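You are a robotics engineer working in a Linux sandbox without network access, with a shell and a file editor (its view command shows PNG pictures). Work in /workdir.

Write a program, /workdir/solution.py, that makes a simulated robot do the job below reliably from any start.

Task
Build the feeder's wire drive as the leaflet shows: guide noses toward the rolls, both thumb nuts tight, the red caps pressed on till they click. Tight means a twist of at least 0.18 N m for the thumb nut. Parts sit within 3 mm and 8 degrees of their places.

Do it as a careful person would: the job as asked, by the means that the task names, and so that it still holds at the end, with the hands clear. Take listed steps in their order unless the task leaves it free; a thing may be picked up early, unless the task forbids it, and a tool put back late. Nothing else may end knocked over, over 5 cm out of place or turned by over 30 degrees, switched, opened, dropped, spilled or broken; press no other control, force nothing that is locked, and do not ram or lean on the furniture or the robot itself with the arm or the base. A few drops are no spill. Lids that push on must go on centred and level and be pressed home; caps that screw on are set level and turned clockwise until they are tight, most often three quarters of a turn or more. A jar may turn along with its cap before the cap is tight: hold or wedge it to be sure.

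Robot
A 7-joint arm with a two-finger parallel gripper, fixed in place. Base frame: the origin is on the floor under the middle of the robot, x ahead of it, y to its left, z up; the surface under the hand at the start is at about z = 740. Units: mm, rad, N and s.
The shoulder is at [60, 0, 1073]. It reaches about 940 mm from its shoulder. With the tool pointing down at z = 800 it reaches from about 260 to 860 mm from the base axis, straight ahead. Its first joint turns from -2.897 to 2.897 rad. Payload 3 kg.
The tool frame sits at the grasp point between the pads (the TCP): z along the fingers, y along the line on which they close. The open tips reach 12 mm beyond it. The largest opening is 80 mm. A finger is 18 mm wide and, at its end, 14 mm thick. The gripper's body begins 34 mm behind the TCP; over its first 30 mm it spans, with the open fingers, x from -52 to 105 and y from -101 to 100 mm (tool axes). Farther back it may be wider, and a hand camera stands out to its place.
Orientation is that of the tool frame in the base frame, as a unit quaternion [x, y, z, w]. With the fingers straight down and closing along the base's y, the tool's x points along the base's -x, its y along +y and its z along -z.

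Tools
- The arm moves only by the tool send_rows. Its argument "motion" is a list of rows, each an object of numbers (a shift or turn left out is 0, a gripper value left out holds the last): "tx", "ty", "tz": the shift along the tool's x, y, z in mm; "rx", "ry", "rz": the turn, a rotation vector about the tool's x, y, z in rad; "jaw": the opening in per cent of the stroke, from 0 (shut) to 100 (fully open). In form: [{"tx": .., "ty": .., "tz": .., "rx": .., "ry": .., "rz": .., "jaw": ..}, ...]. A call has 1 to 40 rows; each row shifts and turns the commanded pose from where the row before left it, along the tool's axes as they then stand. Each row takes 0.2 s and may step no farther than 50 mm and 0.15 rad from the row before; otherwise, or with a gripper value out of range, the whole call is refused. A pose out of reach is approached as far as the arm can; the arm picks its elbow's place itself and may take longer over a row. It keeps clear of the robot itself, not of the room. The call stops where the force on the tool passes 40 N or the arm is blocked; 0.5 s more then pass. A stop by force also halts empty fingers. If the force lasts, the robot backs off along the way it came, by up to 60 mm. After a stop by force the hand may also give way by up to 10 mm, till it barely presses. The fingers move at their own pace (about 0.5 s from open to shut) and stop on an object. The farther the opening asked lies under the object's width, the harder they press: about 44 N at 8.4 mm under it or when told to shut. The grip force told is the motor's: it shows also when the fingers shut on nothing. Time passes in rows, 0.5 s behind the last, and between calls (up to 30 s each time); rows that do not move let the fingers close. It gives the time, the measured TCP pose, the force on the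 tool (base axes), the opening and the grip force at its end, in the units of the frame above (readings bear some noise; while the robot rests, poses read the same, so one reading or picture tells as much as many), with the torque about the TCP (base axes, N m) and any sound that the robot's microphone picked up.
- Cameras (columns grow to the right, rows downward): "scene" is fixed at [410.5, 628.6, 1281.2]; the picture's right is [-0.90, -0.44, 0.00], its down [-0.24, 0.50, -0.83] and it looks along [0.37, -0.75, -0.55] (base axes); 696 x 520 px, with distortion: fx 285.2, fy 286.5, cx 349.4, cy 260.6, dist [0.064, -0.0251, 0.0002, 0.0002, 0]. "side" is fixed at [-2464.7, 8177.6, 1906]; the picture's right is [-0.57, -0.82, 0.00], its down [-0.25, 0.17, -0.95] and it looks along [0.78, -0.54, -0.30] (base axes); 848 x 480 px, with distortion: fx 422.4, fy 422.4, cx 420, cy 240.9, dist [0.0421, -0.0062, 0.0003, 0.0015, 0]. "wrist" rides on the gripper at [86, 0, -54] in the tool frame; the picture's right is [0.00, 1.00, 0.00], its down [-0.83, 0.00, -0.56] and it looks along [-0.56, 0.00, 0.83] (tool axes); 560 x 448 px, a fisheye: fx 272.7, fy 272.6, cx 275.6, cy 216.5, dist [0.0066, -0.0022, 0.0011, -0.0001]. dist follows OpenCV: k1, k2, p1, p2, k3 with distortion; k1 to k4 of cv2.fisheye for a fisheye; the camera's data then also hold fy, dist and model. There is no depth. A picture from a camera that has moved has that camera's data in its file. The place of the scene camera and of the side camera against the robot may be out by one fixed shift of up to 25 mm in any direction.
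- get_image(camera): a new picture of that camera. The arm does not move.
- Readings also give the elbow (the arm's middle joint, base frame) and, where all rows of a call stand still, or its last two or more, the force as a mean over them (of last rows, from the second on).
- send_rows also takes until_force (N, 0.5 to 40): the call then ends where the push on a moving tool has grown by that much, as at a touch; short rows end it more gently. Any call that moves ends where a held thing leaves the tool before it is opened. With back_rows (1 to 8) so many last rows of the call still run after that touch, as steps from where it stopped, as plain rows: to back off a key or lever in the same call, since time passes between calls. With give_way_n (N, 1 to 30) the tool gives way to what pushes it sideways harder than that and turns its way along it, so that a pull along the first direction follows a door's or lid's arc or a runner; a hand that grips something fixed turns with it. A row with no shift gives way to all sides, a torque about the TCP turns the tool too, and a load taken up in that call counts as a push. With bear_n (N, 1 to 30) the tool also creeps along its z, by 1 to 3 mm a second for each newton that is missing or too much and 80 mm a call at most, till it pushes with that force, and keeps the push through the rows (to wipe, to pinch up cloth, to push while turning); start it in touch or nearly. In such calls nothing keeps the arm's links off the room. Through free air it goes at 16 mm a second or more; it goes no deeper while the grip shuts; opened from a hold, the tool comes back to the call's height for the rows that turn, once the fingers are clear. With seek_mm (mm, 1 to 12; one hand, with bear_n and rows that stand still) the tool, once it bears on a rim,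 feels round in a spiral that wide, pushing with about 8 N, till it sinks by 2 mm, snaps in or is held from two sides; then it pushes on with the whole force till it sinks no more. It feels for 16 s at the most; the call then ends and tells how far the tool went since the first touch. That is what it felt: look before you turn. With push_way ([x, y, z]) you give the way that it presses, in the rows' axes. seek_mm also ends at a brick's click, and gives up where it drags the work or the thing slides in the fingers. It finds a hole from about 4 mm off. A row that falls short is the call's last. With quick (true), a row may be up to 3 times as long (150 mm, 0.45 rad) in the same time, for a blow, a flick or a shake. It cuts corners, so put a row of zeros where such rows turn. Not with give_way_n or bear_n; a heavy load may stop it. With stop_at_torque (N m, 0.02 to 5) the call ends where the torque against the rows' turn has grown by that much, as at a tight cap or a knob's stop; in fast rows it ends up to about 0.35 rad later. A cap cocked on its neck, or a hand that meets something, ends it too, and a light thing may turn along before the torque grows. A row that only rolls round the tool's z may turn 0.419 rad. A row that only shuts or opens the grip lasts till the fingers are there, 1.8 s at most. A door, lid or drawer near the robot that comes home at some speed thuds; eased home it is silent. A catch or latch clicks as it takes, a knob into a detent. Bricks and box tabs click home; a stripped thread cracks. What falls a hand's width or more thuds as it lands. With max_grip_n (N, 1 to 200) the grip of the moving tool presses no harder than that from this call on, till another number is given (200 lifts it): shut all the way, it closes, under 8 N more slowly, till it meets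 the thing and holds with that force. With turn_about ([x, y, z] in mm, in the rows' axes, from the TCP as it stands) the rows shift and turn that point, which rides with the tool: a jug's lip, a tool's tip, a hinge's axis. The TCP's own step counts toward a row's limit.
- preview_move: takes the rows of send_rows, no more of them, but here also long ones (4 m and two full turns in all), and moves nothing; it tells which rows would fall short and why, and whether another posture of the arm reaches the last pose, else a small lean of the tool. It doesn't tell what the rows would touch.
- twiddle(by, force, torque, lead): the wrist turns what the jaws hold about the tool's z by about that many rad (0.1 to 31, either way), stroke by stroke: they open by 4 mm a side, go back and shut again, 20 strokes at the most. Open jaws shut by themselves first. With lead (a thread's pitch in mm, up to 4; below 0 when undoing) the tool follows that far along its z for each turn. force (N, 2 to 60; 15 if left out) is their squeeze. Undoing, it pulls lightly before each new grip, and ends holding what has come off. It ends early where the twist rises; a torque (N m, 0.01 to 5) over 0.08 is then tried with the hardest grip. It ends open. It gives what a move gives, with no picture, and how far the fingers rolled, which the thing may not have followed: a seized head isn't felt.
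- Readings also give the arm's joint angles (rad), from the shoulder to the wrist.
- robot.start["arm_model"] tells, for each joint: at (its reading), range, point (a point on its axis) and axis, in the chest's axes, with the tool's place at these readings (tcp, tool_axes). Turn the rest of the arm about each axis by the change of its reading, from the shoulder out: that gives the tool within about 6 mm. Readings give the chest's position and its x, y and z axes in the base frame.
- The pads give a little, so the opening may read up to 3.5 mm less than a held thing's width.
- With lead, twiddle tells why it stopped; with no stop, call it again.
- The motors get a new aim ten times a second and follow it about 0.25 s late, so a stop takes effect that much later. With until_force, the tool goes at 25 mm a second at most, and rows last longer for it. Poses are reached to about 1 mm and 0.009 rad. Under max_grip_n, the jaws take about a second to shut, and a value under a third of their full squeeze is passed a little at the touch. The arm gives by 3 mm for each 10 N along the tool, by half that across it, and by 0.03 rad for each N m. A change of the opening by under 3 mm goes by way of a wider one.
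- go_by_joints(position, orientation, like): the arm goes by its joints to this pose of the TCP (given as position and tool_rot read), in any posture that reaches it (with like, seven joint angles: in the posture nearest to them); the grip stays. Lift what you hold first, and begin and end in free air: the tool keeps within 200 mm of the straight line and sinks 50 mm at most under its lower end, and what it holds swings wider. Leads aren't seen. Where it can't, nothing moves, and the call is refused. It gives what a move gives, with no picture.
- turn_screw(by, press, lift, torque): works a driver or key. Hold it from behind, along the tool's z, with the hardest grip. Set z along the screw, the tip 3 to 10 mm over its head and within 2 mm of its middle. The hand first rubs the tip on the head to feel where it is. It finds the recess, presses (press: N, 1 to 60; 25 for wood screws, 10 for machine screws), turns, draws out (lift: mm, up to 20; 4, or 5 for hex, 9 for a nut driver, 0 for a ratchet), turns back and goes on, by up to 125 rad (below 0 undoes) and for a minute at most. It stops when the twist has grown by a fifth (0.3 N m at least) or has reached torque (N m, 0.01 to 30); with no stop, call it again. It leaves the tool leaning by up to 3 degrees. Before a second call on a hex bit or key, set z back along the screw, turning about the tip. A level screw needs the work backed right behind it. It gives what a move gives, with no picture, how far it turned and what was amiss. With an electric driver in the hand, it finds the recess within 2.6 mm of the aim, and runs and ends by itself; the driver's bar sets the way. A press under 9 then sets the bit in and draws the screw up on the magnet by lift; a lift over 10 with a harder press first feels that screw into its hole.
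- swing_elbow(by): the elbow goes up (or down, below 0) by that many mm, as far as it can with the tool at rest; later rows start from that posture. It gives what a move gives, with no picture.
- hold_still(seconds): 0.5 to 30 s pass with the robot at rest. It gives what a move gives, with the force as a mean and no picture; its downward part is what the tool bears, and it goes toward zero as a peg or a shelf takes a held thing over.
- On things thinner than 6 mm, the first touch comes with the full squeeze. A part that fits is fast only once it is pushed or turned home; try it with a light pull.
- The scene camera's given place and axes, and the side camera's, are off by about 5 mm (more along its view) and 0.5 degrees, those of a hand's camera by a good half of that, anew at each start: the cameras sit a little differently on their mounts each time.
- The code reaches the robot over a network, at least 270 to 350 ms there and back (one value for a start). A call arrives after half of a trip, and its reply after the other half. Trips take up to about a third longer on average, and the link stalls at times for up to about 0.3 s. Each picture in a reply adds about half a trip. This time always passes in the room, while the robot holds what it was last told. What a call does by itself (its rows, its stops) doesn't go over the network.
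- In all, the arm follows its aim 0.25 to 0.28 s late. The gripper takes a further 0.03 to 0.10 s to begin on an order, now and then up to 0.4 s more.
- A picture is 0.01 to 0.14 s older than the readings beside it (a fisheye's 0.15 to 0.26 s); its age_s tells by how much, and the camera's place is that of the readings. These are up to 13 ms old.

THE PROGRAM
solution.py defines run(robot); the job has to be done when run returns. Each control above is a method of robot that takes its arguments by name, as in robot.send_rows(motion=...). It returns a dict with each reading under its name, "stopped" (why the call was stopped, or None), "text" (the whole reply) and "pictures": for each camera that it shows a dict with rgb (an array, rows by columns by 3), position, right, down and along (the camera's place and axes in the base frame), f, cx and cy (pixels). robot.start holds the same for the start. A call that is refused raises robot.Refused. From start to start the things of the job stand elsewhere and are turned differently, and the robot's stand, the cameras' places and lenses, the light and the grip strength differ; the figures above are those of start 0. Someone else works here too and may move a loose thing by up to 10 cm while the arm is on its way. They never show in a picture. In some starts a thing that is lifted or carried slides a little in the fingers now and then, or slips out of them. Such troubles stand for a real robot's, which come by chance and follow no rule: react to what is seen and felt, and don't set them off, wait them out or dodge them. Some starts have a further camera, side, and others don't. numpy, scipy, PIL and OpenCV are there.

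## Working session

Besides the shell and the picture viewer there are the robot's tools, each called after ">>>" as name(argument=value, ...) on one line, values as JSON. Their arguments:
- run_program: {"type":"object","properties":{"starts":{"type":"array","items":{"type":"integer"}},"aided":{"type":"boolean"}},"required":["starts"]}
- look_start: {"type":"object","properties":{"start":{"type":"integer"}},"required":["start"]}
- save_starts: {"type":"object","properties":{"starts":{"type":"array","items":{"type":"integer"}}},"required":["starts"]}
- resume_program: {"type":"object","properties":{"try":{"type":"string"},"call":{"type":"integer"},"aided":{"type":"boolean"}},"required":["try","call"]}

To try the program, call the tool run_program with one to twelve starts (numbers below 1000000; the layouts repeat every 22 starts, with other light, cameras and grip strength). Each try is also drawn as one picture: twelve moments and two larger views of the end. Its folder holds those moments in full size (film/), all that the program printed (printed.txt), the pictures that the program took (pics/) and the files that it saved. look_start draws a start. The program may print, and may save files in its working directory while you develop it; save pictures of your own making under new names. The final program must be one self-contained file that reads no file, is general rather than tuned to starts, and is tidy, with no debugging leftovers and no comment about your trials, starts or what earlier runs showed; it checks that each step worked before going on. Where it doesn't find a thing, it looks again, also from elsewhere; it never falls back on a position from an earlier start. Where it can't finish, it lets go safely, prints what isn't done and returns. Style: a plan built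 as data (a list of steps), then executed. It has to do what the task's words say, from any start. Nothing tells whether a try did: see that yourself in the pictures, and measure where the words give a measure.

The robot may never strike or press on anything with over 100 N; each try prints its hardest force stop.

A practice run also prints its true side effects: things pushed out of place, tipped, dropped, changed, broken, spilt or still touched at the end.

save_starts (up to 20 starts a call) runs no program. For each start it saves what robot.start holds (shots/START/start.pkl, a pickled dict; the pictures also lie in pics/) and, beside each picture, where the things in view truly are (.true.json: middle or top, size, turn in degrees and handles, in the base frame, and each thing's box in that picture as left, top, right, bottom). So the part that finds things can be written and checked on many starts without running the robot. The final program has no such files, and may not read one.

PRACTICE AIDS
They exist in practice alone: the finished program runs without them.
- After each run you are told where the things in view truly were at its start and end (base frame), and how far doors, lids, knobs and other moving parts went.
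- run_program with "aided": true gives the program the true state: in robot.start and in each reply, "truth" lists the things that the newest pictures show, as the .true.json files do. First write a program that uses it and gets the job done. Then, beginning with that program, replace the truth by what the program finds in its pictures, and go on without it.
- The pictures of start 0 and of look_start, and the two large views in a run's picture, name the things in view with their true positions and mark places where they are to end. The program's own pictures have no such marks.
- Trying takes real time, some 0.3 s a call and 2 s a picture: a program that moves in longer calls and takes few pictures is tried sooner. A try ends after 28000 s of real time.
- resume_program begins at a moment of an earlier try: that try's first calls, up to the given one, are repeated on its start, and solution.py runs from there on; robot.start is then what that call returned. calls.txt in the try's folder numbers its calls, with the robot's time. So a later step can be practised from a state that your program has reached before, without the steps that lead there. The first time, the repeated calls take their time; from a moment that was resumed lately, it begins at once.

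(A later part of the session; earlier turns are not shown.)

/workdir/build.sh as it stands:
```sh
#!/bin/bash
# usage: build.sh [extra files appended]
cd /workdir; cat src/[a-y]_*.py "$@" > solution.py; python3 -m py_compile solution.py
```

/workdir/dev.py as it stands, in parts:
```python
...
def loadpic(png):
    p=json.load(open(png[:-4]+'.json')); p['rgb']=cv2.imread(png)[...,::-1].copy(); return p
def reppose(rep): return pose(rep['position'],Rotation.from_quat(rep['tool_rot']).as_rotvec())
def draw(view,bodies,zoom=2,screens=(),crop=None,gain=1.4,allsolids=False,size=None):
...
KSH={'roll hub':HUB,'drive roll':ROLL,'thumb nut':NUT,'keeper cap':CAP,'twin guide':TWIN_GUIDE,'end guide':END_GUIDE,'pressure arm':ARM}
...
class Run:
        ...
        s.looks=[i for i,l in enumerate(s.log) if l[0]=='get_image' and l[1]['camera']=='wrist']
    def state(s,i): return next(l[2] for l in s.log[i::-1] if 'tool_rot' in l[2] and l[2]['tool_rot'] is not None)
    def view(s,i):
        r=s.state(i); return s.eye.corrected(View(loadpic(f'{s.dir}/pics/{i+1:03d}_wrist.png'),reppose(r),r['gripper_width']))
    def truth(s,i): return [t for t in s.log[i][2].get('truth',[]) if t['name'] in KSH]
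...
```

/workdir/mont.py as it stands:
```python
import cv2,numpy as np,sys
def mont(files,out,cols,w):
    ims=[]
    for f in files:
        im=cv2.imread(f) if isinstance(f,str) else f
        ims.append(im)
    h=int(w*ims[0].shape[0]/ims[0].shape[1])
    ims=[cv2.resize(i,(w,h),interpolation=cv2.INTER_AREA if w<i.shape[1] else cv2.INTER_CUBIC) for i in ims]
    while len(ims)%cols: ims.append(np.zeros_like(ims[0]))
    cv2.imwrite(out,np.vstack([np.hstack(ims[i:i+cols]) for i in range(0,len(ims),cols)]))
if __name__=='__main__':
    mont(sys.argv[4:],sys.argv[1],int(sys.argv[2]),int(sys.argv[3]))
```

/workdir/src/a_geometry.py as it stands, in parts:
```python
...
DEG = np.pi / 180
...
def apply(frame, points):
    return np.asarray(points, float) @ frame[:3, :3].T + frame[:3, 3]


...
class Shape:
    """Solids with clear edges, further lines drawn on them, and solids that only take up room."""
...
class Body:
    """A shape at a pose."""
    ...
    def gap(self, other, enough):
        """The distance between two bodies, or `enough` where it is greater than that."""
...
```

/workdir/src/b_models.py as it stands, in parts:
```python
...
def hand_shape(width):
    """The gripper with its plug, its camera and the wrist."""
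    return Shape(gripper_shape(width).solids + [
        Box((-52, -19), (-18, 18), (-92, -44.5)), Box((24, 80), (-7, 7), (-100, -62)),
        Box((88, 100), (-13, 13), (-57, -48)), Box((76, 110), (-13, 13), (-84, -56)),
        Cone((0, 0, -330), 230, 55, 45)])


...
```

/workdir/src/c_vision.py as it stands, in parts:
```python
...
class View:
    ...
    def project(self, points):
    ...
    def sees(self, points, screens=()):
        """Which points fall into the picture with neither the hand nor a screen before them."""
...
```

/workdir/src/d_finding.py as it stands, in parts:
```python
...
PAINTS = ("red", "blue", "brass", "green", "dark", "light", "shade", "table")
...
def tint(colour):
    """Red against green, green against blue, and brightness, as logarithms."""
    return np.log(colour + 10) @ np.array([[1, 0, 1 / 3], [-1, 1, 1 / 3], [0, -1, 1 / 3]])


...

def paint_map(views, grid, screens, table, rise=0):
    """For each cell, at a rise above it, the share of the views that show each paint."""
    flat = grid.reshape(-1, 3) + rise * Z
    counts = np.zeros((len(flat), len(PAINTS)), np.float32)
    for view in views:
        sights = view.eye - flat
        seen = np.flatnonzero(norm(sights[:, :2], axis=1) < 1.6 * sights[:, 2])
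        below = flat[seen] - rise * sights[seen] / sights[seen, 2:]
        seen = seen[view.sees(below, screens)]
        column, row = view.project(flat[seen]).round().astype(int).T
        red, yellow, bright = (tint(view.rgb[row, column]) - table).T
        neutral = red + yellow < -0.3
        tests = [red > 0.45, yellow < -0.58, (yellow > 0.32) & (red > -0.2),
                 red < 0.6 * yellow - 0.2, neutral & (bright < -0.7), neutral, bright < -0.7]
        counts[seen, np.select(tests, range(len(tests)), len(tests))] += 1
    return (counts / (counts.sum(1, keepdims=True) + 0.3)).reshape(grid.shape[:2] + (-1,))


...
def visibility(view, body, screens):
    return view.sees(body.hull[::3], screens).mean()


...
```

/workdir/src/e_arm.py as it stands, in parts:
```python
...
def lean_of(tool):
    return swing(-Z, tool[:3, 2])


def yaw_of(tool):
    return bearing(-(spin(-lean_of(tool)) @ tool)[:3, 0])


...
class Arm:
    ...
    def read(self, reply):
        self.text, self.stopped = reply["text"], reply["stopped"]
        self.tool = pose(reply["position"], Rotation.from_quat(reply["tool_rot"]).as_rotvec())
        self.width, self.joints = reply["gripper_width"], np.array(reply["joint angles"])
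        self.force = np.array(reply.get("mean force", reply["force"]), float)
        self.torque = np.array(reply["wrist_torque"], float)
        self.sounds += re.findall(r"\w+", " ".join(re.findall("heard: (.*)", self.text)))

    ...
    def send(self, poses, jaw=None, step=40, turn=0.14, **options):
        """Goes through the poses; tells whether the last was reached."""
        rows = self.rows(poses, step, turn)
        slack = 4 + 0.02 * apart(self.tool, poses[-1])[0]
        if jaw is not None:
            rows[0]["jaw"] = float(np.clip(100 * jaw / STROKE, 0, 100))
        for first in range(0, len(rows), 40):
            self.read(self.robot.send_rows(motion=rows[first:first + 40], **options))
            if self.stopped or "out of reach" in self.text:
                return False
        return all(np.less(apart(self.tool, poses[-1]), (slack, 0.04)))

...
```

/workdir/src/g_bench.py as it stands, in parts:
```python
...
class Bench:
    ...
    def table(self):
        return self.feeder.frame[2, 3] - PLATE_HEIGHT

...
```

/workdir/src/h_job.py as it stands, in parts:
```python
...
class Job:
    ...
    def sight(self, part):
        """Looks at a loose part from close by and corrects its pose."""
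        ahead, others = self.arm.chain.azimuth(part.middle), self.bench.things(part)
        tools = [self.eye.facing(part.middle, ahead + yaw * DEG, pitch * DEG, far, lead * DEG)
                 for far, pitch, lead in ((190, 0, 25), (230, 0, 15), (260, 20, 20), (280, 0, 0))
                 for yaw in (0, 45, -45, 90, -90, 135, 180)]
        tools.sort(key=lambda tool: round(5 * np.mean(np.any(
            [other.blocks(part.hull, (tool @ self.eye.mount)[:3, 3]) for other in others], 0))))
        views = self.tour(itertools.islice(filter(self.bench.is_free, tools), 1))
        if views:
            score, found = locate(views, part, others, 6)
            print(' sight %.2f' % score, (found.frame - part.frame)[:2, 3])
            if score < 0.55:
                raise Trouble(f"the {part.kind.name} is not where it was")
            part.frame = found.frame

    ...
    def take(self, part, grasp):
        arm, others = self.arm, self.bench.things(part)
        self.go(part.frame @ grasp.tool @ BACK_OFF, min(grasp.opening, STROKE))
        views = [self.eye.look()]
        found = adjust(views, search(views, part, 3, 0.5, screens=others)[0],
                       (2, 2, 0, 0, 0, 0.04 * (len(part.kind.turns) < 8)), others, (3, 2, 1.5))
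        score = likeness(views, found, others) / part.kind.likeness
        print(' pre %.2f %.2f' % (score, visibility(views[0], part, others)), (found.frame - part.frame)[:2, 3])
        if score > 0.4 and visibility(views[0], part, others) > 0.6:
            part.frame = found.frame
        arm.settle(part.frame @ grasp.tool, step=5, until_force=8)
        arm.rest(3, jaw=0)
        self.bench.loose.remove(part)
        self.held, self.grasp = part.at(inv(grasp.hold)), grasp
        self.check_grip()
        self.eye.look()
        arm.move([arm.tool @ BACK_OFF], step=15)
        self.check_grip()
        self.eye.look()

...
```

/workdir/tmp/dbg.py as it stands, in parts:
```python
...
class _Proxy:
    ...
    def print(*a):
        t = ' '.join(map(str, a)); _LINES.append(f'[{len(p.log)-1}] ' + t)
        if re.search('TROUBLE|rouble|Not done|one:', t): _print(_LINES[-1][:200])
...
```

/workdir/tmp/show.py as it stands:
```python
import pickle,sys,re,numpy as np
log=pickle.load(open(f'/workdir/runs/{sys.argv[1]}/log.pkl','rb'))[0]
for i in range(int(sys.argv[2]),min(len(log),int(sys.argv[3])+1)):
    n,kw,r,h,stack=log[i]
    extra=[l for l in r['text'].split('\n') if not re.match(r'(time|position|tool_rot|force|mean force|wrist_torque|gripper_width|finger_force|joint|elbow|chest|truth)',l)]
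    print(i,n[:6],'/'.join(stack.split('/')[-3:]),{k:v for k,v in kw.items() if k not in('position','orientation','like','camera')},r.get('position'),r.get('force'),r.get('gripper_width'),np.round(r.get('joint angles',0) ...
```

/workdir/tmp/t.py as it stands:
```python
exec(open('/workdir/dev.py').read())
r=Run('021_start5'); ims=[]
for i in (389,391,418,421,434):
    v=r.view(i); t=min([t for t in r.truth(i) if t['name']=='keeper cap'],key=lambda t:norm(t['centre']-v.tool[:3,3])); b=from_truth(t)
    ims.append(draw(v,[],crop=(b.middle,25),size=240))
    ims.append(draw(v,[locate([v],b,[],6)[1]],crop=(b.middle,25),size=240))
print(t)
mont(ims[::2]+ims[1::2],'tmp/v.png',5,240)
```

View /workdir/tmp/v.png

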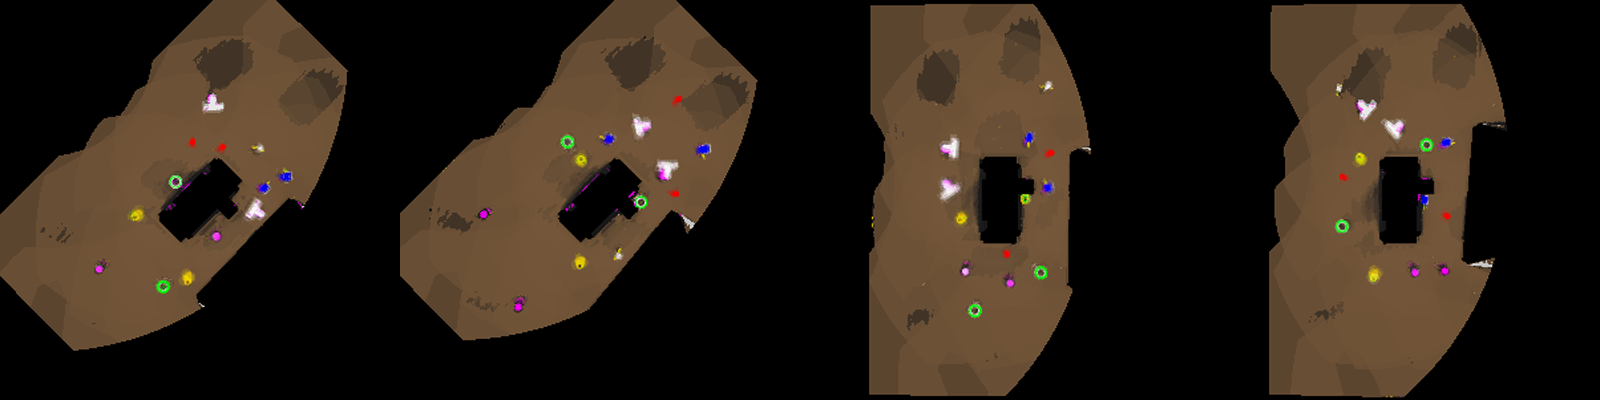

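```bash
cd /workdir && python3 - <<'E'
s=open('dev.py').read()
s=s.replace("loadpic(f'{s.dir}/pics/{i+1:03d}_wrist.png')","loadpic(s.pics[s.looks.index(i)])").replace("    def state(s,i)","        s.pics=sorted(glob.glob(s.dir+'/pics/*_wrist.png'),key=lambda f:int(f.split('/')[-1].split('_')[0]))[1:]\n        assert len(s.pics)==len(s.looks),(len(s.pics),len(s.looks))\n    def state(s,i)")
open('dev.py','w').write(s)
E
python3 tmp/t.py
```

```text
{'name': 'keeper cap', 'centre': [667.0, -362.0, 749.0], 'size': [18.0, 18.0, 18.0], 'yaw': -134.0, 'tilt': 0, 'foot_top_z': [740.0, 758.0]}
```

View /workdir/tmp/v.png

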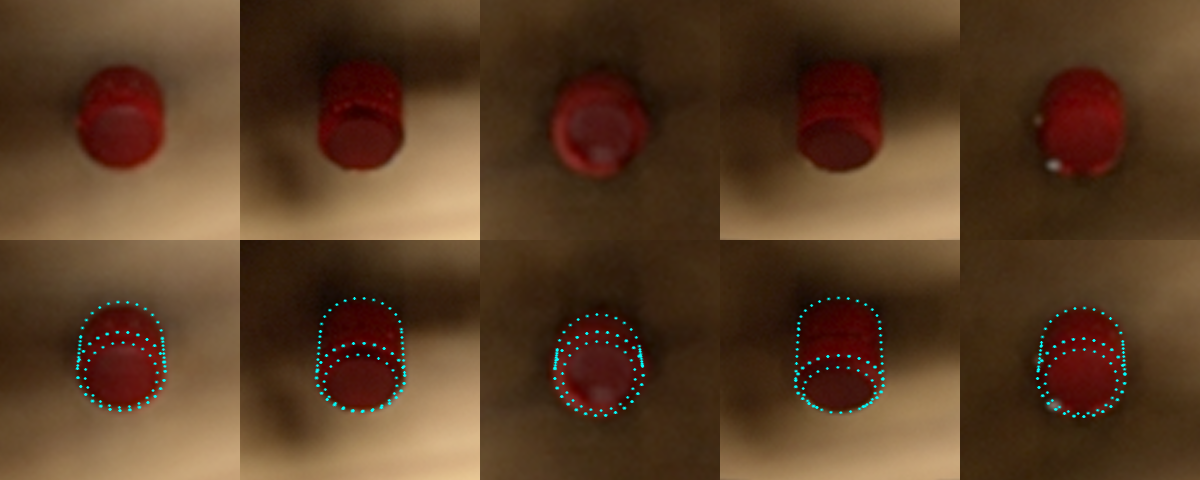

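```bash
cd /workdir && python3 - <<'E'
p='src/d_finding.py'; s=open(p).read()
s=s.replace('''def paint_map(views''','''def paints_at(view, points, table):
    """The paint that a view shows at each point, judged against the table's tint."""
    column, row = view.project(points).round().astype(int).T
    red, yellow, bright = (tint(view.rgb[row, column]) - table).T
    neutral = red + yellow < -0.3
    tests = [red > 0.45, yellow < -0.58, (yellow > 0.32) & (red > -0.2),
             red < 0.6 * yellow - 0.2, neutral & (bright < -0.7), neutral, bright < -0.7]
    return np.select(tests, range(len(tests)), len(tests))


def coverage(view, part, screens, table):
    """The share of a part's place in a view that shows something other than the table."""
    points = part.hull + 0.3 * (part.pivot - part.hull)
    paints = paints_at(view, points[view.sees(points, screens)], table)
    return (paints < PAINTS.index("shade")).sum() / (len(paints) + 1)


def paint_map(views''')
s=s.replace('''        column, row = view.project(flat[seen]).round().astype(int).T
        red, yellow, bright = (tint(view.rgb[row, column]) - table).T
        neutral = red + yellow < -0.3
        tests = [red > 0.45, yellow < -0.58, (yellow > 0.32) & (red > -0.2),
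                 red < 0.6 * yellow - 0.2, neutral & (bright < -0.7), neutral, bright < -0.7]
        counts[seen, np.select(tests, range(len(tests)), len(tests))] += 1
''','''        counts[seen, paints_at(view, flat[seen], table)] += 1
''')
open(p,'w').write(s)
p='src/e_arm.py'; s=open(p).read()
s=s.replace("slack = 4 + 0.02","slack = 8 + 0.02")
open(p,'w').write(s)
p='src/h_job.py'; s=open(p).read()
s=s.replace("print(' sight %.2f' % score,","print(' sight %.2f %.2f' % (score, coverage(views[0], found, others, self.tint)), part.kind.name,").replace("if score < 0.55:","if score < 0.4:")
s=s.replace("print(' pre %.2f %.2f' % (score, visibility(views[0], part, others)),","print(' pre %.2f %.2f %.2f' % (score, coverage(views[0], found, others, self.tint), visibility(views[0], part, others)), part.kind.name,")
open(p,'w').write(s)
E
./build.sh tmp/dbg.py
```

```text
(no output)
```

>>> run_program(starts=[0,1,2,6,7,8,14,9], aided=true)

```text
start 0: the program ran to its end; ended at 1065 s after 436 calls; force stops 0; side effects: none; picture: runs/022_start0/film.png
truly, at the start (base frame, mm): roll hub middle [653.0, 278.0, 750.0], turned 0.0 degrees; drive roll middle [597.0, 0.0, 747.0], turned -134.0 degrees; end guide middle [593.0, -157.0, 753.0], turned 167.0 degrees; pressure arm middle [537.0, -305.0, 754.0], turned 76.0 degrees; roll hub middle [724.0, 151.0, 750.0], turned -52.0 degrees; drive roll middle [546.0, 372.0, 747.0], turned 148.0 degrees; end guide middle [838.0, -70.0, 753.0], turned 24.0 degrees; pressure arm middle [575.0, -417.0, 754.0], turned 48.0 degrees; twin guide middle [408.0, -115.0, 753.0], turned 46.0 degrees; thumb nut middle [794.0, 217.0, 752.0], turned -159.0 degrees; keeper cap middle [821.0, -3.0, 749.0],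 turned 179.0 degrees; thumb nut middle [581.0, 127.0, 752.0], turned -138.0 degrees; keeper cap middle [517.0, -44.0, 749.0], turned 139.0 degrees
truly, at the end (base frame, mm): drive roll middle [670.0, 36.0, 819.0], turned -135.0 degrees; end guide middle [690.0, 71.0, 815.0], turned -90.0 degrees; pressure arm middle [718.0, 37.0, 816.0], turned -91.0 degrees; drive roll middle [670.0, -36.0, 819.0], turned 118.0 degrees; end guide middle [691.0, -71.0, 815.0], turned 90.0 degrees; pressure arm middle [718.0, -36.0, 816.0], turned -90.0 degrees; twin guide middle [690.0, 0.0, 815.0], turned 90.0 degrees; thumb nut middle [669.0, 36.0, 838.0], turned 166.0 degrees; keeper cap middle [735.0, -56.0, 840.0], turned 13.0 degrees; thumb nut middle [670.0, -36.0, 838.0], turned -160.0 degrees; keeper cap middle [735.0, 56.0, 840.0], turned 152.0 degrees; leaflet middle [999.0, 0.0, 873.0], turned -91.0 degrees

start 1: the program ran to its end; ended at 1149 s after 465 calls; force stops 0; side effects: none; picture: runs/022_start1/film.png
truly, at the start (base frame, mm): roll hub middle [491.0, 702.0, 750.0], turned 70.0 degrees; drive roll middle [417.0, 721.0, 747.0], turned -67.0 degrees; end guide middle [786.0, 379.0, 753.0], turned -99.0 degrees; pressure arm middle [696.0, 490.0, 754.0], turned 121.0 degrees; roll hub middle [333.0, 508.0, 750.0], turned 115.0 degrees; drive roll middle [455.0, 403.0, 747.0], turned 142.0 degrees; end guide middle [725.0, 416.0, 753.0], turned -47.0 degrees; pressure arm middle [563.0, 166.0, 754.0], turned -5.0 degrees; twin guide middle [704.0, 304.0, 753.0], turned -159.0 degrees; thumb nut middle [577.0, 566.0, 752.0], turned 61.0 degrees; keeper cap middle [597.0, 297.0, 749.0], turned 58.0 degrees; thumb nut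 middle [226.0, 663.0, 752.0], turned 62.0 degrees; keeper cap middle [506.0, 281.0, 749.0], turned 151.0 degrees
truly, at the end (base frame, mm): roll hub middle [484.0, 464.0, 816.0], turned 45.0 degrees; drive roll middle [535.0, 412.0, 819.0], turned -80.0 degrees; end guide middle [473.0, 503.0, 815.0], turned -44.0 degrees; pressure arm middle [569.0, 446.0, 816.0], turned -45.0 degrees; roll hub middle [535.0, 413.0, 816.0], turned 135.0 degrees; drive roll middle [484.0, 464.0, 819.0], turned 149.0 degrees; end guide middle [574.0, 402.0, 815.0], turned 135.0 degrees; pressure arm middle [518.0, 498.0, 816.0], turned -45.0 degrees; twin guide middle [523.0, 453.0, 815.0], turned -45.0 degrees; thumb nut middle [534.0, 413.0, 838.0], turned -110.0 degrees; keeper cap middle [515.0, 524.0, 840.0], turned 42.0 degrees; thumb nut middle [483.0, 464.0, 838.0], turned 9.0 degrees; keeper cap middle [595.0, 445.0, 840.0], turned 165.0 degrees; leaflet middle [734.0, 674.0, 873.0], turned -46.0 degrees

start 2: the program ran to its end; ended at 1507 s after 669 calls; force stops 0; side effects: none; picture: runs/022_start2/film.png
truly, at the start (base frame, mm): roll hub middle [436.0, 370.0, 750.0], turned 137.0 degrees; drive roll middle [395.0, 316.0, 747.0], turned 168.0 degrees; end guide middle [806.0, 349.0, 753.0], turned 85.0 degrees; pressure arm middle [688.0, 409.0, 754.0], turned -177.0 degrees; roll hub middle [432.0, 689.0, 750.0], turned -152.0 degrees; drive roll middle [618.0, 500.0, 747.0], turned -31.0 degrees; end guide middle [511.0, 307.0, 753.0], turned -163.0 degrees; pressure arm middle [621.0, 273.0, 754.0], turned 77.0 degrees; twin guide middle [546.0, 656.0, 753.0], turned 121.0 degrees; thumb nut middle [145.0, 535.0, 752.0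], turned 31.0 degrees; keeper cap middle [724.0, 475.0, 749.0], turned -150.0 degrees; thumb nut middle [249.0, 811.0, 752.0], turned 21.0 degrees; keeper cap middle [733.0, 188.0, 749.0], turned 111.0 degrees
truly, at the end (base frame, mm): roll hub middle [499.0, 449.0, 816.0], turned 135.0 degrees; drive roll middle [499.0, 449.0, 819.0], turned 167.0 degrees; end guide middle [438.0, 539.0, 815.0], turned -45.0 degrees; pressure arm middle [482.0, 533.0, 816.0], turned -45.0 degrees; roll hub middle [449.0, 499.0, 816.0], turned -135.0 degrees; drive roll middle [449.0, 499.0, 819.0], turned -12.0 degrees; end guide middle [539.0, 438.0, 815.0], turned 135.0 degrees; pressure arm middle [533.0, 482.0, 816.0], turned -45.0 degrees; twin guide middle [488.0, 489.0, 815.0], turned 135.0 degrees; thumb nut middle [499.0, 448.0, 838.0], turned -22.0 degrees; keeper cap middle [480.0, 559.0, 840.0], turned -112.0 degrees; thumb nut middle [448.0, 499.0, 838.0], turned -9.0 degrees; keeper cap middle [559.0, 480.0, 840.0], turned 141.0 degrees
[68] TROUBLE the roll hub is not held as it should be 0.3 []
[176] TROUBLE the hand has no room at the drive roll 80.0 []
[613] TROUBLE the hand did not arrive (it fell short) 0.0 ['snap', 'snap']
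[641] TROUBLE2 no keeper cap was found 79.9

start 6: the program ran to its end; ended at 1423 s after 611 calls; force stops 0; side effects: none; picture: runs/022_start6/film.png
truly, at the start (base frame, mm): roll hub middle [565.0, 310.0, 750.0], turned -125.0 degrees; drive roll middle [556.0, 143.0, 747.0], turned 62.0 degrees; end guide middle [857.0, -10.0, 753.0], turned 43.0 degrees; pressure arm middle [530.0, -55.0, 754.0], turned 120.0 degrees; roll hub middle [457.0, 325.0, 750.0], turned 162.0 degrees; drive roll middle [783.0, 160.0, 747.0], turned 60.0 degrees; end guide middle [649.0, -97.0, 753.0], turned 174.0 degrees; pressure arm middle [836.0, -226.0, 754.0], turned -3.0 degrees; twin guide middle [716.0, -111.0, 753.0], turned 8.0 degrees; thumb nut middle [755.0, 351.0, 752.0], turned 133.0 degrees; keeper cap middle [795.0, -147.0, 749.0], turned 46.0 degrees; thumb nut middle [605.0, 249.0, 752.0], turned 70.0 degrees; keeper cap middle [601.0, 29.0, 749.0], turned -25.0 degrees
truly, at the end (base frame, mm): drive roll middle [669.0, 65.0, 819.0], turned 76.0 degrees; end guide middle [690.0, 29.0, 815.0], turned 90.0 degrees; pressure arm middle [718.0, 65.0, 816.0], turned -91.0 degrees; drive roll middle [670.0, 136.0, 819.0], turned -122.0 degrees; end guide middle [690.0, 172.0, 815.0], turned -90.0 degrees; pressure arm middle [718.0, 136.0, 816.0], turned -90.0 degrees; twin guide middle [691.0, 101.0, 815.0], turned 90.0 degrees; thumb nut middle [669.0, 64.0, 838.0], turned 95.0 degrees; keeper cap middle [735.0, 44.0, 841.0], turned 61.0 degrees; thumb nut middle [669.0, 136.0, 838.0], turned 79.0 degrees; keeper cap middle [735.0, 156.0, 840.0], turned -13.0 degrees
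[119] TROUBLE the drive roll is not held as it should be 0.0 []
[429] TROUBLE the pressure arm is not held as it should be 59.5 []
[555] TROUBLE the hand did not arrive (it fell short) 0.0 ['snap', 'snap']
[583] TROUBLE2 no keeper cap was found 80.1

start 7: the program ran to its end; ended at 211 s after 122 calls; force stops 0; side effects: none; picture: runs/022_start7/film.png
truly, at the start (base frame, mm): roll hub middle [517.0, 212.0, 750.0], turned -1.0 degrees; drive roll middle [712.0, 256.0, 747.0], turned 129.0 degrees; end guide middle [575.0, -264.0, 753.0], turned 91.0 degrees; pressure arm middle [573.0, -188.0, 754.0], turned -141.0 degrees; roll hub middle [756.0, 97.0, 750.0], turned 64.0 degrees; drive roll middle [741.0, 25.0, 747.0], turned -97.0 degrees; end guide middle [766.0, -87.0, 753.0], turned -65.0 degrees; pressure arm middle [707.0, -269.0, 754.0], turned -93.0 degrees; twin guide middle [837.0, -143.0, 753.0], turned -90.0 degrees; thumb nut middle [424.0, 183.0, 752.0], turned -132.0 degrees; keeper cap middle [741.0, -206.0, 749.0], turned -149.0 degrees; thumb nut middle [623.0, 332.0, 752.0], turned 23.0 degrees; keeper cap middle [523.0, -273.0, 749.0], turned -4.0 degrees
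truly, at the end (base frame, mm): roll hub middle [620.0, 36.0, 816.0], turned 0.0 degrees; drive roll middle [619.0, -37.0, 819.0], turned 114.0 degrees; end guide middle [575.0, -264.0, 753.0], turned 91.0 degrees; pressure arm middle [573.0, -188.0, 754.0], turned -141.0 degrees; roll hub middle [619.0, -36.0, 816.0], turned 90.0 degrees; drive roll middle [741.0, 25.0, 747.0], turned -97.0 degrees; end guide middle [766.0, -87.0, 753.0], turned -65.0 degrees; pressure arm middle [707.0, -269.0, 754.0], turned -93.0 degrees; twin guide middle [837.0, -143.0, 753.0], turned -90.0 degrees; thumb nut middle [424.0, 183.0, 752.0], turned -132.0 degrees; keeper cap middle [741.0, -206.0, 749.0], turned -149.0 degrees; thumb nut middle [623.0, 332.0, 752.0], turned 23.0 degrees; keeper cap middle [523.0, -273.0, 749.0], turned -4.0 degrees; leaflet middle [972.0, -23.0, 873.0], turned -92.0 degrees
[118] TROUBLE the hand did not arrive (it fell short) 50.1 []
   ~~~~~~~^^^^^^^^^^^^^^^^^^^^^^^^^^^^^^^^^^^^^^^^^^^^^^^^^^^^^^^^^^^^^^^^
  File "solution.py", line 1076, in go
    arm.move(after, jaw=jaw)
    ~~~~~~~~^^^^^^^^^^^^^^^^
  File "solution.py", line 811, in move
    raise Trouble(f"the hand did not arrive ({self.stopped or 'it fell short'})")
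<run_path>.Trouble: the hand did not arrive (it fell short)

During handling of the above exception, another exception occurred:

Traceback (most recent call last):
  File "solution.py", line 1365, in run
    try: _run(p)
         ~~~~^^^
  File "solution.py", line 1330, in run
    job.let_go(50)
    ~~~~~~~~~~^^^^
  File "solution.py", line 1184, in let_go
    arm.move([target], step=15)
    ~~~~~~~~^^^^^^^^^^^^^^^^^^^
  File "solution.py", line 811, in move
    raise Trouble(f"the hand did not arrive ({self.stopped or 'it fell short'})")
<run_path>.Trouble: the hand did not arrive (it fell short)

start 8: the program ran to its end; ended at 1320 s after 566 calls; force stops 0; side effects: none; picture: runs/022_start8/film.png
truly, at the start (base frame, mm): roll hub middle [352.0, 491.0, 750.0], turned 96.0 degrees; drive roll middle [140.0, 782.0, 747.0], turned 10.0 degrees; end guide middle [734.0, 468.0, 753.0], turned -61.0 degrees; pressure arm middle [388.0, 314.0, 754.0], turned -100.0 degrees; roll hub middle [306.0, 807.0, 750.0], turned -49.0 degrees; drive roll middle [206.0, 587.0, 747.0], turned 156.0 degrees; end guide middle [587.0, 483.0, 753.0], turned 31.0 degrees; pressure arm middle [514.0, 457.0, 754.0], turned -129.0 degrees; twin guide middle [555.0, 342.0, 753.0], turned 29.0 degrees; thumb nut middle [95.0, 568.0, 752.0], turned -87.0 degrees; keeper cap middle [525.0, 622.0, 749.0], turned -38.0 degrees; thumb nut middle [191.0, 716.0, 752.0], turned 115.0 degrees; keeper cap middle [610.0, 422.0, 749.0], turned 112.0 degrees
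truly, at the end (base frame, mm): roll hub middle [342.0, 606.0, 816.0], turned 135.0 degrees; drive roll middle [393.0, 555.0, 819.0], turned -4.0 degrees; end guide middle [332.0, 644.0, 815.0], turned -45.0 degrees; pressure arm middle [376.0, 639.0, 816.0], turned -44.0 degrees; roll hub middle [393.0, 554.0, 816.0], turned -44.0 degrees; drive roll middle [342.0, 606.0, 819.0], turned 171.0 degrees; end guide middle [432.0, 545.0, 815.0], turned 135.0 degrees; pressure arm middle [427.0, 588.0, 816.0], turned -46.0 degrees; twin guide middle [382.0, 595.0, 815.0], turned 135.0 degrees; thumb nut middle [342.0, 605.0, 838.0], turned -143.0 degrees; keeper cap middle [374.0, 665.0, 841.0], turned -15.0 degrees; thumb nut middle [393.0, 554.0, 838.0], turned 84.0 degrees; keeper cap middle [453.0, 586.0, 840.0], turned 142.0 degrees; leaflet middle [625.0, 747.0, 873.0], turned -44.0 degrees
[68] TROUBLE the hand did not arrive (stopped in row 1: the held thing left the tool; the commanded pose is now the measured one) 0.0 []
[338] TROUBLE the hand did not arrive (the held thing left the tool; the commanded pose is now the measured one) 0.3 ['thud']

start 14: the program ran to its end; ended at 1144 s after 473 calls; force stops 0; side effects: none; picture: runs/022_start14/film.png
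truly, at the start (base frame, mm): roll hub middle [409.0, -271.0, 750.0], turned -84.0 degrees; drive roll middle [683.0, -354.0, 747.0], turned -159.0 degrees; end guide middle [548.0, -508.0, 753.0], turned -56.0 degrees; pressure arm middle [224.0, -546.0, 754.0], turned 172.0 degrees; roll hub middle [647.0, -446.0, 750.0], turned 34.0 degrees; drive roll middle [693.0, -217.0, 747.0], turned 176.0 degrees; end guide middle [249.0, -768.0, 753.0], turned -17.0 degrees; pressure arm middle [265.0, -354.0, 754.0], turned -136.0 degrees; twin guide middle [388.0, -599.0, 753.0], turned -70.0 degrees; thumb nut middle [560.0, -277.0, 752.0], turned -177.0 degrees; keeper cap middle [448.0, -620.0, 749.0], turned 20.0 degrees; thumb nut middle [756.0, -391.0, 752.0], turned -116.0 degrees; keeper cap middle [355.0, -441.0, 749.0], turned -44.0 degrees
truly, at the end (base frame, mm): drive roll middle [413.0, -464.0, 819.0], turned -174.0 degrees; end guide middle [503.0, -403.0, 815.0], turned -135.0 degrees; pressure arm middle [498.0, -447.0, 816.0], turned -134.0 degrees; drive roll middle [465.0, -413.0, 819.0], turned 165.0 degrees; end guide middle [402.0, -503.0, 815.0], turned 45.0 degrees; pressure arm middle [446.0, -498.0, 816.0], turned -135.0 degrees; twin guide middle [452.0, -453.0, 815.0], turned 46.0 degrees; thumb nut middle [413.0, -464.0, 838.0], turned 116.0 degrees; keeper cap middle [445.0, -524.0, 841.0], turned -84.0 degrees; thumb nut middle [464.0, -413.0, 838.0], turned -153.0 degrees; keeper cap middle [524.0, -445.0, 840.0], turned 23.0 degrees; leaflet middle [599.0, -727.0, 873.0], turned -140.0 degrees

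start 9: the program ran to its end; ended at 1577 s after 694 calls; force stops 2, the hardest at 43 N; side effects: none; picture: runs/022_start9/film.png
truly, at the start (base frame, mm): roll hub middle [105.0, 471.0, 750.0], turned -175.0 degrees; drive roll middle [352.0, 826.0, 747.0], turned -87.0 degrees; end guide middle [355.0, 425.0, 753.0], turned 123.0 degrees; pressure arm middle [731.0, 455.0, 754.0], turned -26.0 degrees; roll hub middle [169.0, 718.0, 750.0], turned -119.0 degrees; drive roll middle [268.0, 756.0, 747.0], turned 30.0 degrees; end guide middle [405.0, 440.0, 753.0], turned 134.0 degrees; pressure arm middle [582.0, 513.0, 754.0], turned 54.0 degrees; twin guide middle [529.0, 469.0, 753.0], turned 177.0 degrees; thumb nut middle [389.0, 725.0, 752.0], turned -132.0 degrees; keeper cap middle [558.0, 397.0, 749.0], turned -57.0 degrees; thumb nut middle [456.0, 753.0, 752.0], turned 18.0 degrees; keeper cap middle [405.0, 361.0, 749.0], turned -166.0 degrees
truly, at the end (base frame, mm): drive roll middle [342.0, 606.0, 819.0], turned -109.0 degrees; end guide middle [332.0, 645.0, 815.0], turned -45.0 degrees; pressure arm middle [376.0, 640.0, 816.0], turned -45.0 degrees; drive roll middle [393.0, 555.0, 819.0], turned 120.0 degrees; end guide middle [433.0, 544.0, 815.0], turned 135.0 degrees; pressure arm middle [427.0, 589.0, 816.0], turned -45.0 degrees; twin guide middle [382.0, 595.0, 815.0], turned -45.0 degrees; thumb nut middle [393.0, 554.0, 838.0], turned -160.0 degrees; keeper cap middle [417.0, 804.0, 749.0], turned 32.0 degrees; thumb nut middle [342.0, 605.0, 838.0], turned -16.0 degrees; keeper cap middle [453.0, 586.0, 840.0], turned -152.0 degrees
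[230] TROUBLE the thumb nut is not held as it should be 0.0 ['thud']
[300] TROUBLE the hand has no room at the twin guide 79.9 ['thud']
[529] TROUBLE the hand did not arrive (it fell short) 0.1 ['thud', 'snap']
[593] TROUBLE2 the keeper cap did not go in 17.0
[628] TROUBLE the hand did not arrive (stopped in row 2: the arm was blocked (hand on something outside); the commanded pose is now the measured one) 27.7 ['thud', 'snap']
[664] TROUBLE2 the hand did not arrive (stopped in row 11: the arm was blocked (hand on something outside); the commanded pose is now the measured one) 37.6
```

```bash
cd /workdir; cat > tmp/slide.py <<'E'
exec(open('/workdir/dev.py').read())
import sys,os
for name in sys.argv[1:]:
    r=Run(os.path.basename(name)); first=None; out=[]
    for i,l in enumerate(r.log):
        if not l[3]: first=None; continue
        if i not in r.looks: continue
        T=reppose(r.state(i)); k=KSH[l[3][0]]; mid=apply(T@l[3][1],k.shape.middle)
        ts=[t for t in r.truth(i) if t['name']==k.name and norm(t['centre']-mid)<40]
        if not ts: continue
        t=ts[0]; d=(t['centre']-mid)@T[:3,:3]
        if norm(d)>2.2 or t['tilt']>2: out.append(f"{i} {k.name[-5:]} {l[4].split('/')[-2]} {d.round(1)} t{t['tilt']}")
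    print(name[-7:],'; '.join(out))
E
python3 tmp/slide.py runs/021* runs/022*; sed -i 's/\[:260\]/[:150]/' tmp/show.py; python3 tmp/show.py 022_start8 66 69;python3 tmp/show.py 022_start8 335 339; python3 tmp/show.py 022_start9 227 231
```

```text
_start5 161 b nut take [-2.3  0.  -0.2] t0; 163 b nut take [-2.9  0.  -0.6] t0; 169 b nut insert [-2.2 -0.1 -0.2] t1; 297 guide take [-2.4 -0.4 -0.1] t0; 428 r cap take [-2.2 -0.  -1.5] t0
_start0 181 b nut take [-2.2  0.   1. ] t0; 183 b nut take [-2.6 -0.3  1.3] t0; 190 b nut insert [-3.3 -0.5  0.6] t0; 299 guide take [-2.4 -0.4  1. ] t0; 301 guide take [-2.2 -0.   1.3] t0
_start1 196 b nut take [-2.4  0.  -0.1] t0; 198 b nut take [-2.3 -1.1 -0.4] t1; 230 b nut take [-3.   0.1  0.9] t0; 232 b nut take [-2.2  0.   1.1] t0; 238 b nut insert [-2.7  0.   0.9] t0
start14 183 b nut take [-2.5 -0.1 -1.1] t0; 185 b nut take [-1.9  0.2 -1.2] t0; 204 b nut take [-2.  -0.3 -1.3] t0; 311 guide take [-0.6  0.1  0.2] t5; 313 guide take [-0.9  0.1  0.2] t5; 381 e arm take [ 2.   0.6 -0.9] t0; 383 e arm take [ 2.1  0.7 -0.8] t0; 388 e arm insert [ 2.4 -0.3 -0.8] t0
_start2 270 b nut take [-2.1 -0.7 -0.3] t0; 327 b nut insert [-2.5 -0.3 -0.2] t0; 401 guide take [-4.7  0.5  1. ] t1; 403 guide take [-4.6  0.4  0.4] t1
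_start6 178  roll insert [-1.3 -1.  -2.5] t0; 196 b nut take [-2.6  0.3  0.4] t0; 198 b nut take [-2.9 -0.   0.5] t0; 310 guide take [-1.7 -0.2 -1.4] t1; 426 e arm take [-0.4 -2.9 -0. ] t0; 428 e arm take [-0.  -3.   0.8] t0; 430 e arm _run_code [-1.6 -2.6  0.5] t1
_start7 
_start8 232 b nut take [-2.4 -0.4 -0.3] t0; 234 b nut take [-2.8 -0.  -0.8] t0; 241 b nut insert [-2.4 -0.1 -0.7] t0; 273 b nut insert [-0.7 -0.1  2.9] t1; 310 guide take [-2.1 -0.1  1.2] t0
_start9 231 b nut _run_code [-9.4 -0.1 18.9] t0; 274 b nut take [-3.  -0.5 -1.4] t0; 276 b nut take [-2.8 -0.4 -1.8] t0; 283 b nut insert [-2.7 -0.1 -1.7] t1; 399 guide take [-2.2  0.1  0.5] t0; 451 e arm insert [-0.1 -0.2  2. ] t4
66 send_r take/move/send {'motion': 4} [126.3, 657.3, 808.8] [0.2, -0.2, 0.0] 21.3  
67 get_im fetch/take/look {} None None None  
68 send_r go/move/send {'motion': 4} [126.4, 658.2, 810.3] [0.5, 0.2, 0.8] 0.0  stopped in row 1: the held thing left the tool; the commanded pose is now the measured one
69 get_im _run_module_as_main/_run_code/look {} None None None  
335 send_r take/move/send {'motion': 4} [578.3, 477.2, 812.1] [-0.2, -0.2, -0.4] 13.3  
336 get_im fetch/take/look {} None None None  
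337 send_r go/move/send {'motion': 4} [578.4, 477.4, 905.9] [-0.1, -0.1, 0.9] 0.3  heard: thud
338 go_by_ insert/go/swing_to {} [578.4, 477.2, 905.5] [-0.1, -0.8, 0.8] 0.3  stopped: the held thing left the tool; the commanded pose is now the measured one
339 get_im _run_module_as_main/_run_code/look {} None None None  
227 get_im bring_out/take/look {} None None None  
228 send_r go/move/send {'motion': 4} [445.1, 738.7, 905.6] [-1.0, 0.4, -0.9] 25.7  
229 go_by_ put_down/go/swing_to {} [145.0, 616.8, 905.4] [-0.3, 0.7, -0.1] 25.7  
230 send_r go/move/send {'motion': 6} [146.0, 616.9, 781.4] [-0.5, 0.4, -0.2] 0.0  heard: thud
231 get_im _run_module_as_main/_run_code/look {} None None None  
```

```bash
cd /workdir && sed -i "s/print(i,n\[:6\],/print(i,r.get('time'),n[:6],/" tmp/show.py; python3 tmp/show.py 022_start6 114 119; python3 tmp/show.py 022_start8 63 68 | cut -c1-60; python3 tmp/show.py 022_start8 333 337 | cut -c1-60; python3 tmp/show.py 022_start9 224 230 | cut -c1-60; python3 tmp/show.py 022_start2 61 68;  python3 tmp/show.py 022_start2 610 613; python3 tmp/show.py 022_start7 116 122 j; python3 tmp/show.py 022_start9 527 529; grep -A22 'left red' runs/022_start9/dbg.txt | cut -c1-120
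```

```text
114 203.0 send_r go/move/send {'motion': 5} [797.9, 164.3, 808.2] [-0.1, 0.6, -0.5] 50.0  
115 None get_im bring_out/take/look {} None None None  
116 206.7 send_r settle/move/send {'motion': 11, 'until_force': 8} [788.1, 161.2, 758.2] [0.0, 0.1, 0.4] 50.0  
117 207.8 send_r settle/move/send {'motion': 1, 'until_force': 8} [788.0, 162.4, 758.2] [0.2, -0.9, 0.4] 50.0  
118 208.8 send_r settle/move/send {'motion': 1, 'until_force': 8} [786.8, 162.2, 757.8] [-0.2, 0.4, 0.5] 50.0  
119 210.7 send_r take/rest/send {'motion': 3} [786.8, 162.2, 758.0] [-0.2, 0.4, 0.0] 0.0  
63 135.6 send_r settle/move/send {'motion': 1, 'until_force'
64 137.4 send_r take/rest/send {'motion': 3} [126.3, 657.8, 
65 None get_im fetch/take/look {} None None None  
66 139.7 send_r take/move/send {'motion': 4} [126.3, 657.3, 
67 None get_im fetch/take/look {} None None None  
68 141.4 send_r go/move/send {'motion': 4} [126.4, 658.2, 81
333 899.0 send_r take/rest/send {'motion': 3} [578.4, 477.0,
334 None get_im fetch/take/look {} None None None  
335 901.3 send_r take/move/send {'motion': 4} [578.3, 477.2,
336 None get_im fetch/take/look {} None None None  
337 903.7 send_r go/move/send {'motion': 4} [578.4, 477.4, 9
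224 556.6 send_r take/rest/send {'motion': 3} [456.2, 751.8,
225 None get_im bring_out/take/look {} None None None  
226 558.8 send_r take/move/send {'motion': 4} [445.6, 737.2,
227 None get_im bring_out/take/look {} None None None  
228 561.1 send_r go/move/send {'motion': 4} [445.1, 738.7, 9
229 563.8 go_by_ put_down/go/swing_to {} [145.0, 616.8, 905.
230 565.8 send_r go/move/send {'motion': 6} [146.0, 616.9, 7
61 107.8 go_by_ tour/go/swing_to {} [435.2, 694.5, 905.4] [-0.2, 0.1, -0.2] 10.3  
62 109.4 send_r go/move/send {'motion': 3} [434.5, 691.3, 867.5] [-0.7, 0.0, -0.3] 80.1  
63 None get_im sight/tour/look {} None None None  
64 111.3 send_r go/move/send {'motion': 2} [432.5, 689.8, 812.3] [-0.1, 0.2, 0.7] 31.9  
65 None get_im fetch/take/look {} None None None  
66 114.9 send_r settle/move/send {'motion': 11, 'until_force': 8} [431.3, 691.8, 757.8] [-0.6, 1.2, -0.5] 31.9  
67 115.9 send_r settle/move/send {'motion': 1, 'until_force': 8} [432.4, 689.4, 759.5] [0.8, 0.1, 0.2] 31.9  
68 117.5 send_r take/rest/send {'motion': 3} [432.3, 689.4, 759.2] [0.3, -0.9, -0.7] 0.3  
610 1401.6 send_r press/move/send {'motion': 1} [480.1, 558.2, 870.8] [0.0, -0.3, 0.3] 0.0  
611 1403.1 send_r press/rest/send {'motion': 3} [480.2, 558.4, 871.3] [-0.4, -0.2, 0.4] 0.0  
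612 1405.9 send_r fit_part/press/send {'motion': 10, 'until_force': 24} [480.1, 560.2, 861.7] [-4.8, -7.5, 19.7] 0.0  
613 1407.0 send_r press/move/send {'motion': 1} [480.2, 560.1, 861.8] [0.3, -2.4, 3.6] 0.0  
116 201.2 send_r go/move/send {'motion': 3} [739.9, 30.0, 906.6] [0.2, -0.3, 0.8] 80.0 [0.0, 0.6, 0.0, 1.7, -0.0, 0.9, -1.6] 
117 204.8 go_by_ take/go/swing_to {} [750.0, 32.8, 904.9] [0.8, 0.2, 1.0] 80.0 [0.1, 1.0, 0.0, 0.8, -0.2, 1.8, -3.4] 
118 206.7 send_r go/move/send {'motion': 5} [761.4, 36.3, 824.5] [-1.0, 0.1, -0.4] 50.1 [0.1, 1.4, 0.0, 0.4, -0.2, 1.8, -3.4] out of reach, approached as far as the arm can: row 5 (row 5: the arm is stretched; short by 23.0 mm and 0.0 rad)
119 None get_im _run_module_as_main/_run_code/look {} None None None 0 
120 208.9 send_r let_go/rest/send {'motion': 3} [761.3, 36.0, 825.5] [0.3, -0.4, -0.7] 58.1 [0.1, 1.4, 0.0, 0.4, -0.2, 1.8, -3.4] 
121 210.0 send_r _run_code/let_go/send {'motion': 4} [761.7, 36.5, 830.4] [-0.1, 0.7, 0.9] 58.1 [0.1, 1.3, 0.0, 0.5, -0.2, 1.8, -3.4] out of reach, approached as far as the arm can: row 1 (row 1: the arm is stretched; short by 7.0 mm and 0.0 rad)
122 211.1 send_r let_go/move/send {'motion': 4} [761.9, 36.8, 831.2] [-0.1, -0.3, 0.7] 58.1 [0.1, 1.3, 0.0, 0.5, -0.2, 1.8, -3.4] out of reach, approached as far as the arm can: row 1 (row 1: the arm is stretched; short by 11.0 mm and 0.0 rad)
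527 1229.2 send_r press/rest/send {'motion': 3} [452.6, 586.1, 871.2] [0.0, 0.3, -0.2] 0.1  
528 1232.0 send_r fit_part/press/send {'motion': 10, 'until_force': 24} [453.7, 586.8, 861.5] [-3.5, -6.3, 17.9] 0.1  
529 1233.1 send_r press/move/send {'motion': 1} [453.2, 586.4, 861.6] [1.7, 1.4, 3.8] 0.1  
[620] press the left red cap on
[620]  bring out
[622]  sight 0.62 0.89 keeper cap [-0.4  0.4]
[625]  pre 0.55 0.84 1.00 keeper cap [3.  0.6]
[628] TROUBLE the hand did not arrive (stopped in row 2: the arm was blocked (hand on something outside); the commanded 
[658] survey 1 of 2 386
[658]  bring out
[660]  sight 0.64 0.90 keeper cap [-0.1  0.6]
[663]  pre 0.60 0.88 1.00 keeper cap [3.5 0.3]
[664] TROUBLE2 the hand did not arrive (stopped in row 11: the arm was blocked (hand on something outside); the commande
[693] survey 1 of 2 397
```

```bash
cd /workdir && python3 tmp/show.py 022_start9 624 628 j; python3 tmp/show.py 022_start9 662 664 j; python3 tmp/show.py 022_start6 423 429 | cut -c1-130; cat > tmp/t.py <<'E'
exec(open('/workdir/dev.py').read())
r=Run('022_start9'); ims=[]
for i in (626,628,664):
    T=reppose(r.state(i)); rel=inv(r.feeder.frame)@T; print(i,rel[:3,3],yaw_of(rel)/DEG,lean_of(rel)/DEG,r.state(i)['wrist_torque'])
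    print([[round(float(Body(Shape([s]),T).gap(f,60))) for s in hand_shape(28).solids] for f in r.fixed])
    F=np.array(r.state(i)['force'])@T[:3,:3]; M=np.array(r.state(i)['wrist_torque'])@T[:3,:3]; print(F,np.cross(F,M)/F.dot(F)*1000)
print(inv(r.feeder.frame)@r.fixed[1].frame)
for i in (622,625): ims.append(draw(r.view(i),r.fixed,1))
r=Run('022_start6'); ims.append(draw(r.view(428),[],1))
mont(ims,'tmp/v.png',3,500)
E
python3 tmp/t.py
```

```text
624 1438.2 send_r go/move/send {'motion': 5} [395.4, 777.9, 803.6] [0.2, 0.3, -0.5] 27.7 [1.2, 1.1, -0.0, 1.2, -0.4, 0.3, -2.5] stops so far: 2, the hardest at 43 N
625 None get_im bring_out/take/look {} None None None 0 
626 1441.8 send_r settle/move/send {'motion': 11, 'until_force': 8} [414.7, 803.1, 770.4] [-0.1, -0.4, -0.1] 27.7 [1.1, 1.4, 0.0, 0.7, -0.3, 0.4, -2.6] the wrist leant on something, up to 16 N | stops so far: 2, the hardest at 43 N
627 1443.1 send_r settle/move/send {'motion': 2, 'until_force': 8} [416.0, 803.5, 769.6] [-0.3, -0.5, 0.1] 27.7 [1.1, 1.5, 0.0, 0.7, -0.3, 0.4, -2.6] the wrist leant on something, up to 36 N | hardest press of base, trunk or arm so far: 36 N | stops so far: 2, the hardest at 43 N
628 1444.4 send_r settle/move/send {'motion': 2, 'until_force': 8} [415.8, 805.4, 771.1] [0.8, -0.5, 0.5] 27.7 [1.1, 1.5, 0.0, 0.7, -0.4, 0.4, -2.6] the wrist leant on something, up to 43 N | hardest press of base, trunk or arm so far: 42 N | stops so far: 3, the hardest at 43 N | stopped in row 2:
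662 1515.3 send_r go/move/send {'motion': 5} [399.0, 775.8, 801.6] [0.1, -0.8, 1.0] 37.6 [1.2, 1.1, -0.1, 1.2, -0.2, 0.2, -2.8] hardest press of base, trunk or arm so far: 42 N | stops so far: 3, the hardest at 43 N
663 None get_im bring_out/take/look {} None None None 0 
664 1519.2 send_r settle/move/send {'motion': 11, 'until_force': 8} [422.9, 805.9, 774.6] [0.8, 0.6, -0.7] 37.6 [1.2, 1.5, -0.0, 0.6, -0.2, 0.4, -2.9] the wrist leant on something, up to 44 N | hardest press of base, trunk or arm so far: 44 N | stops so far: 4, the hardest at 43 N | stopped in row 11
423 1089.5 send_r settle/move/send {'motion': 11, 'until_force': 8} [833.5, -206.7, 768.0] [-0.3, 1.2, 0.5] 70.2  
424 1090.6 send_r settle/move/send {'motion': 1, 'until_force': 8} [835.7, -207.6, 769.3] [-0.6, -0.2, -0.5] 70.2  
425 1092.2 send_r take/rest/send {'motion': 3} [835.5, -207.4, 769.4] [-0.9, 0.2, 0.5] 59.4  
426 None get_im bring_out/take/look {} None None None  
427 1094.6 send_r take/move/send {'motion': 4} [834.7, -205.7, 819.2] [-1.4, -0.4, -1.2] 59.4  
428 None get_im bring_out/take/look {} None None None  
429 1096.7 send_r go/move/send {'motion': 3} [736.4, -218.2, 788.9] [-0.7, 0.7, -1.1] 59.5  
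626 [165.09 123.62 -31.77] -173.14519347708315 [  5.25 -34.37   0.  ] [0.02, -0.02, -0.01]
[[57, 53, 43, 36, 60, 60, 60, 60, 60, 60, 15, 60, 60, 60, 27], [56, 58, 60, 60, 27, 45, 55, 24, 41, 51, 60, 60, 40, 43, 60]]
[-0.37  0.17 -0.14] [ 26.55  17.94 -49.61]
628 [167.5  124.45 -31.07] -173.09230460402327 [  4.89 -34.75   0.  ] [-0.01, -0.04, 0.02]
[[59, 55, 46, 38, 60, 60, 60, 60, 60, 60, 17, 60, 60, 60, 28], [55, 57, 60, 60, 25, 43, 54, 22, 39, 50, 60, 60, 39, 42, 60]]
[ 0.37  0.93 -0.37] [-26.12  18.54  21.07]
664 [172.84 119.75 -27.57] -165.2910082871819 [  7.04 -34.64   0.  ] [0.01, -0.02, -0.03]
[[60, 60, 50, 42, 60, 60, 60, 60, 60, 60, 21, 60, 60, 60, 33], [44, 46, 55, 60, 24, 42, 53, 17, 34, 44, 60, 59, 37, 41, 60]]
[0.34 0.36 1.11] [ -8.95 -24.76  10.78]
[[  0.87  -0.04   0.5  201.33]
 [  0.04   1.     0.02 -29.93]
 [ -0.5    0.     0.87 -62.  ]
 [  0.     0.     0.     1.  ]]
```

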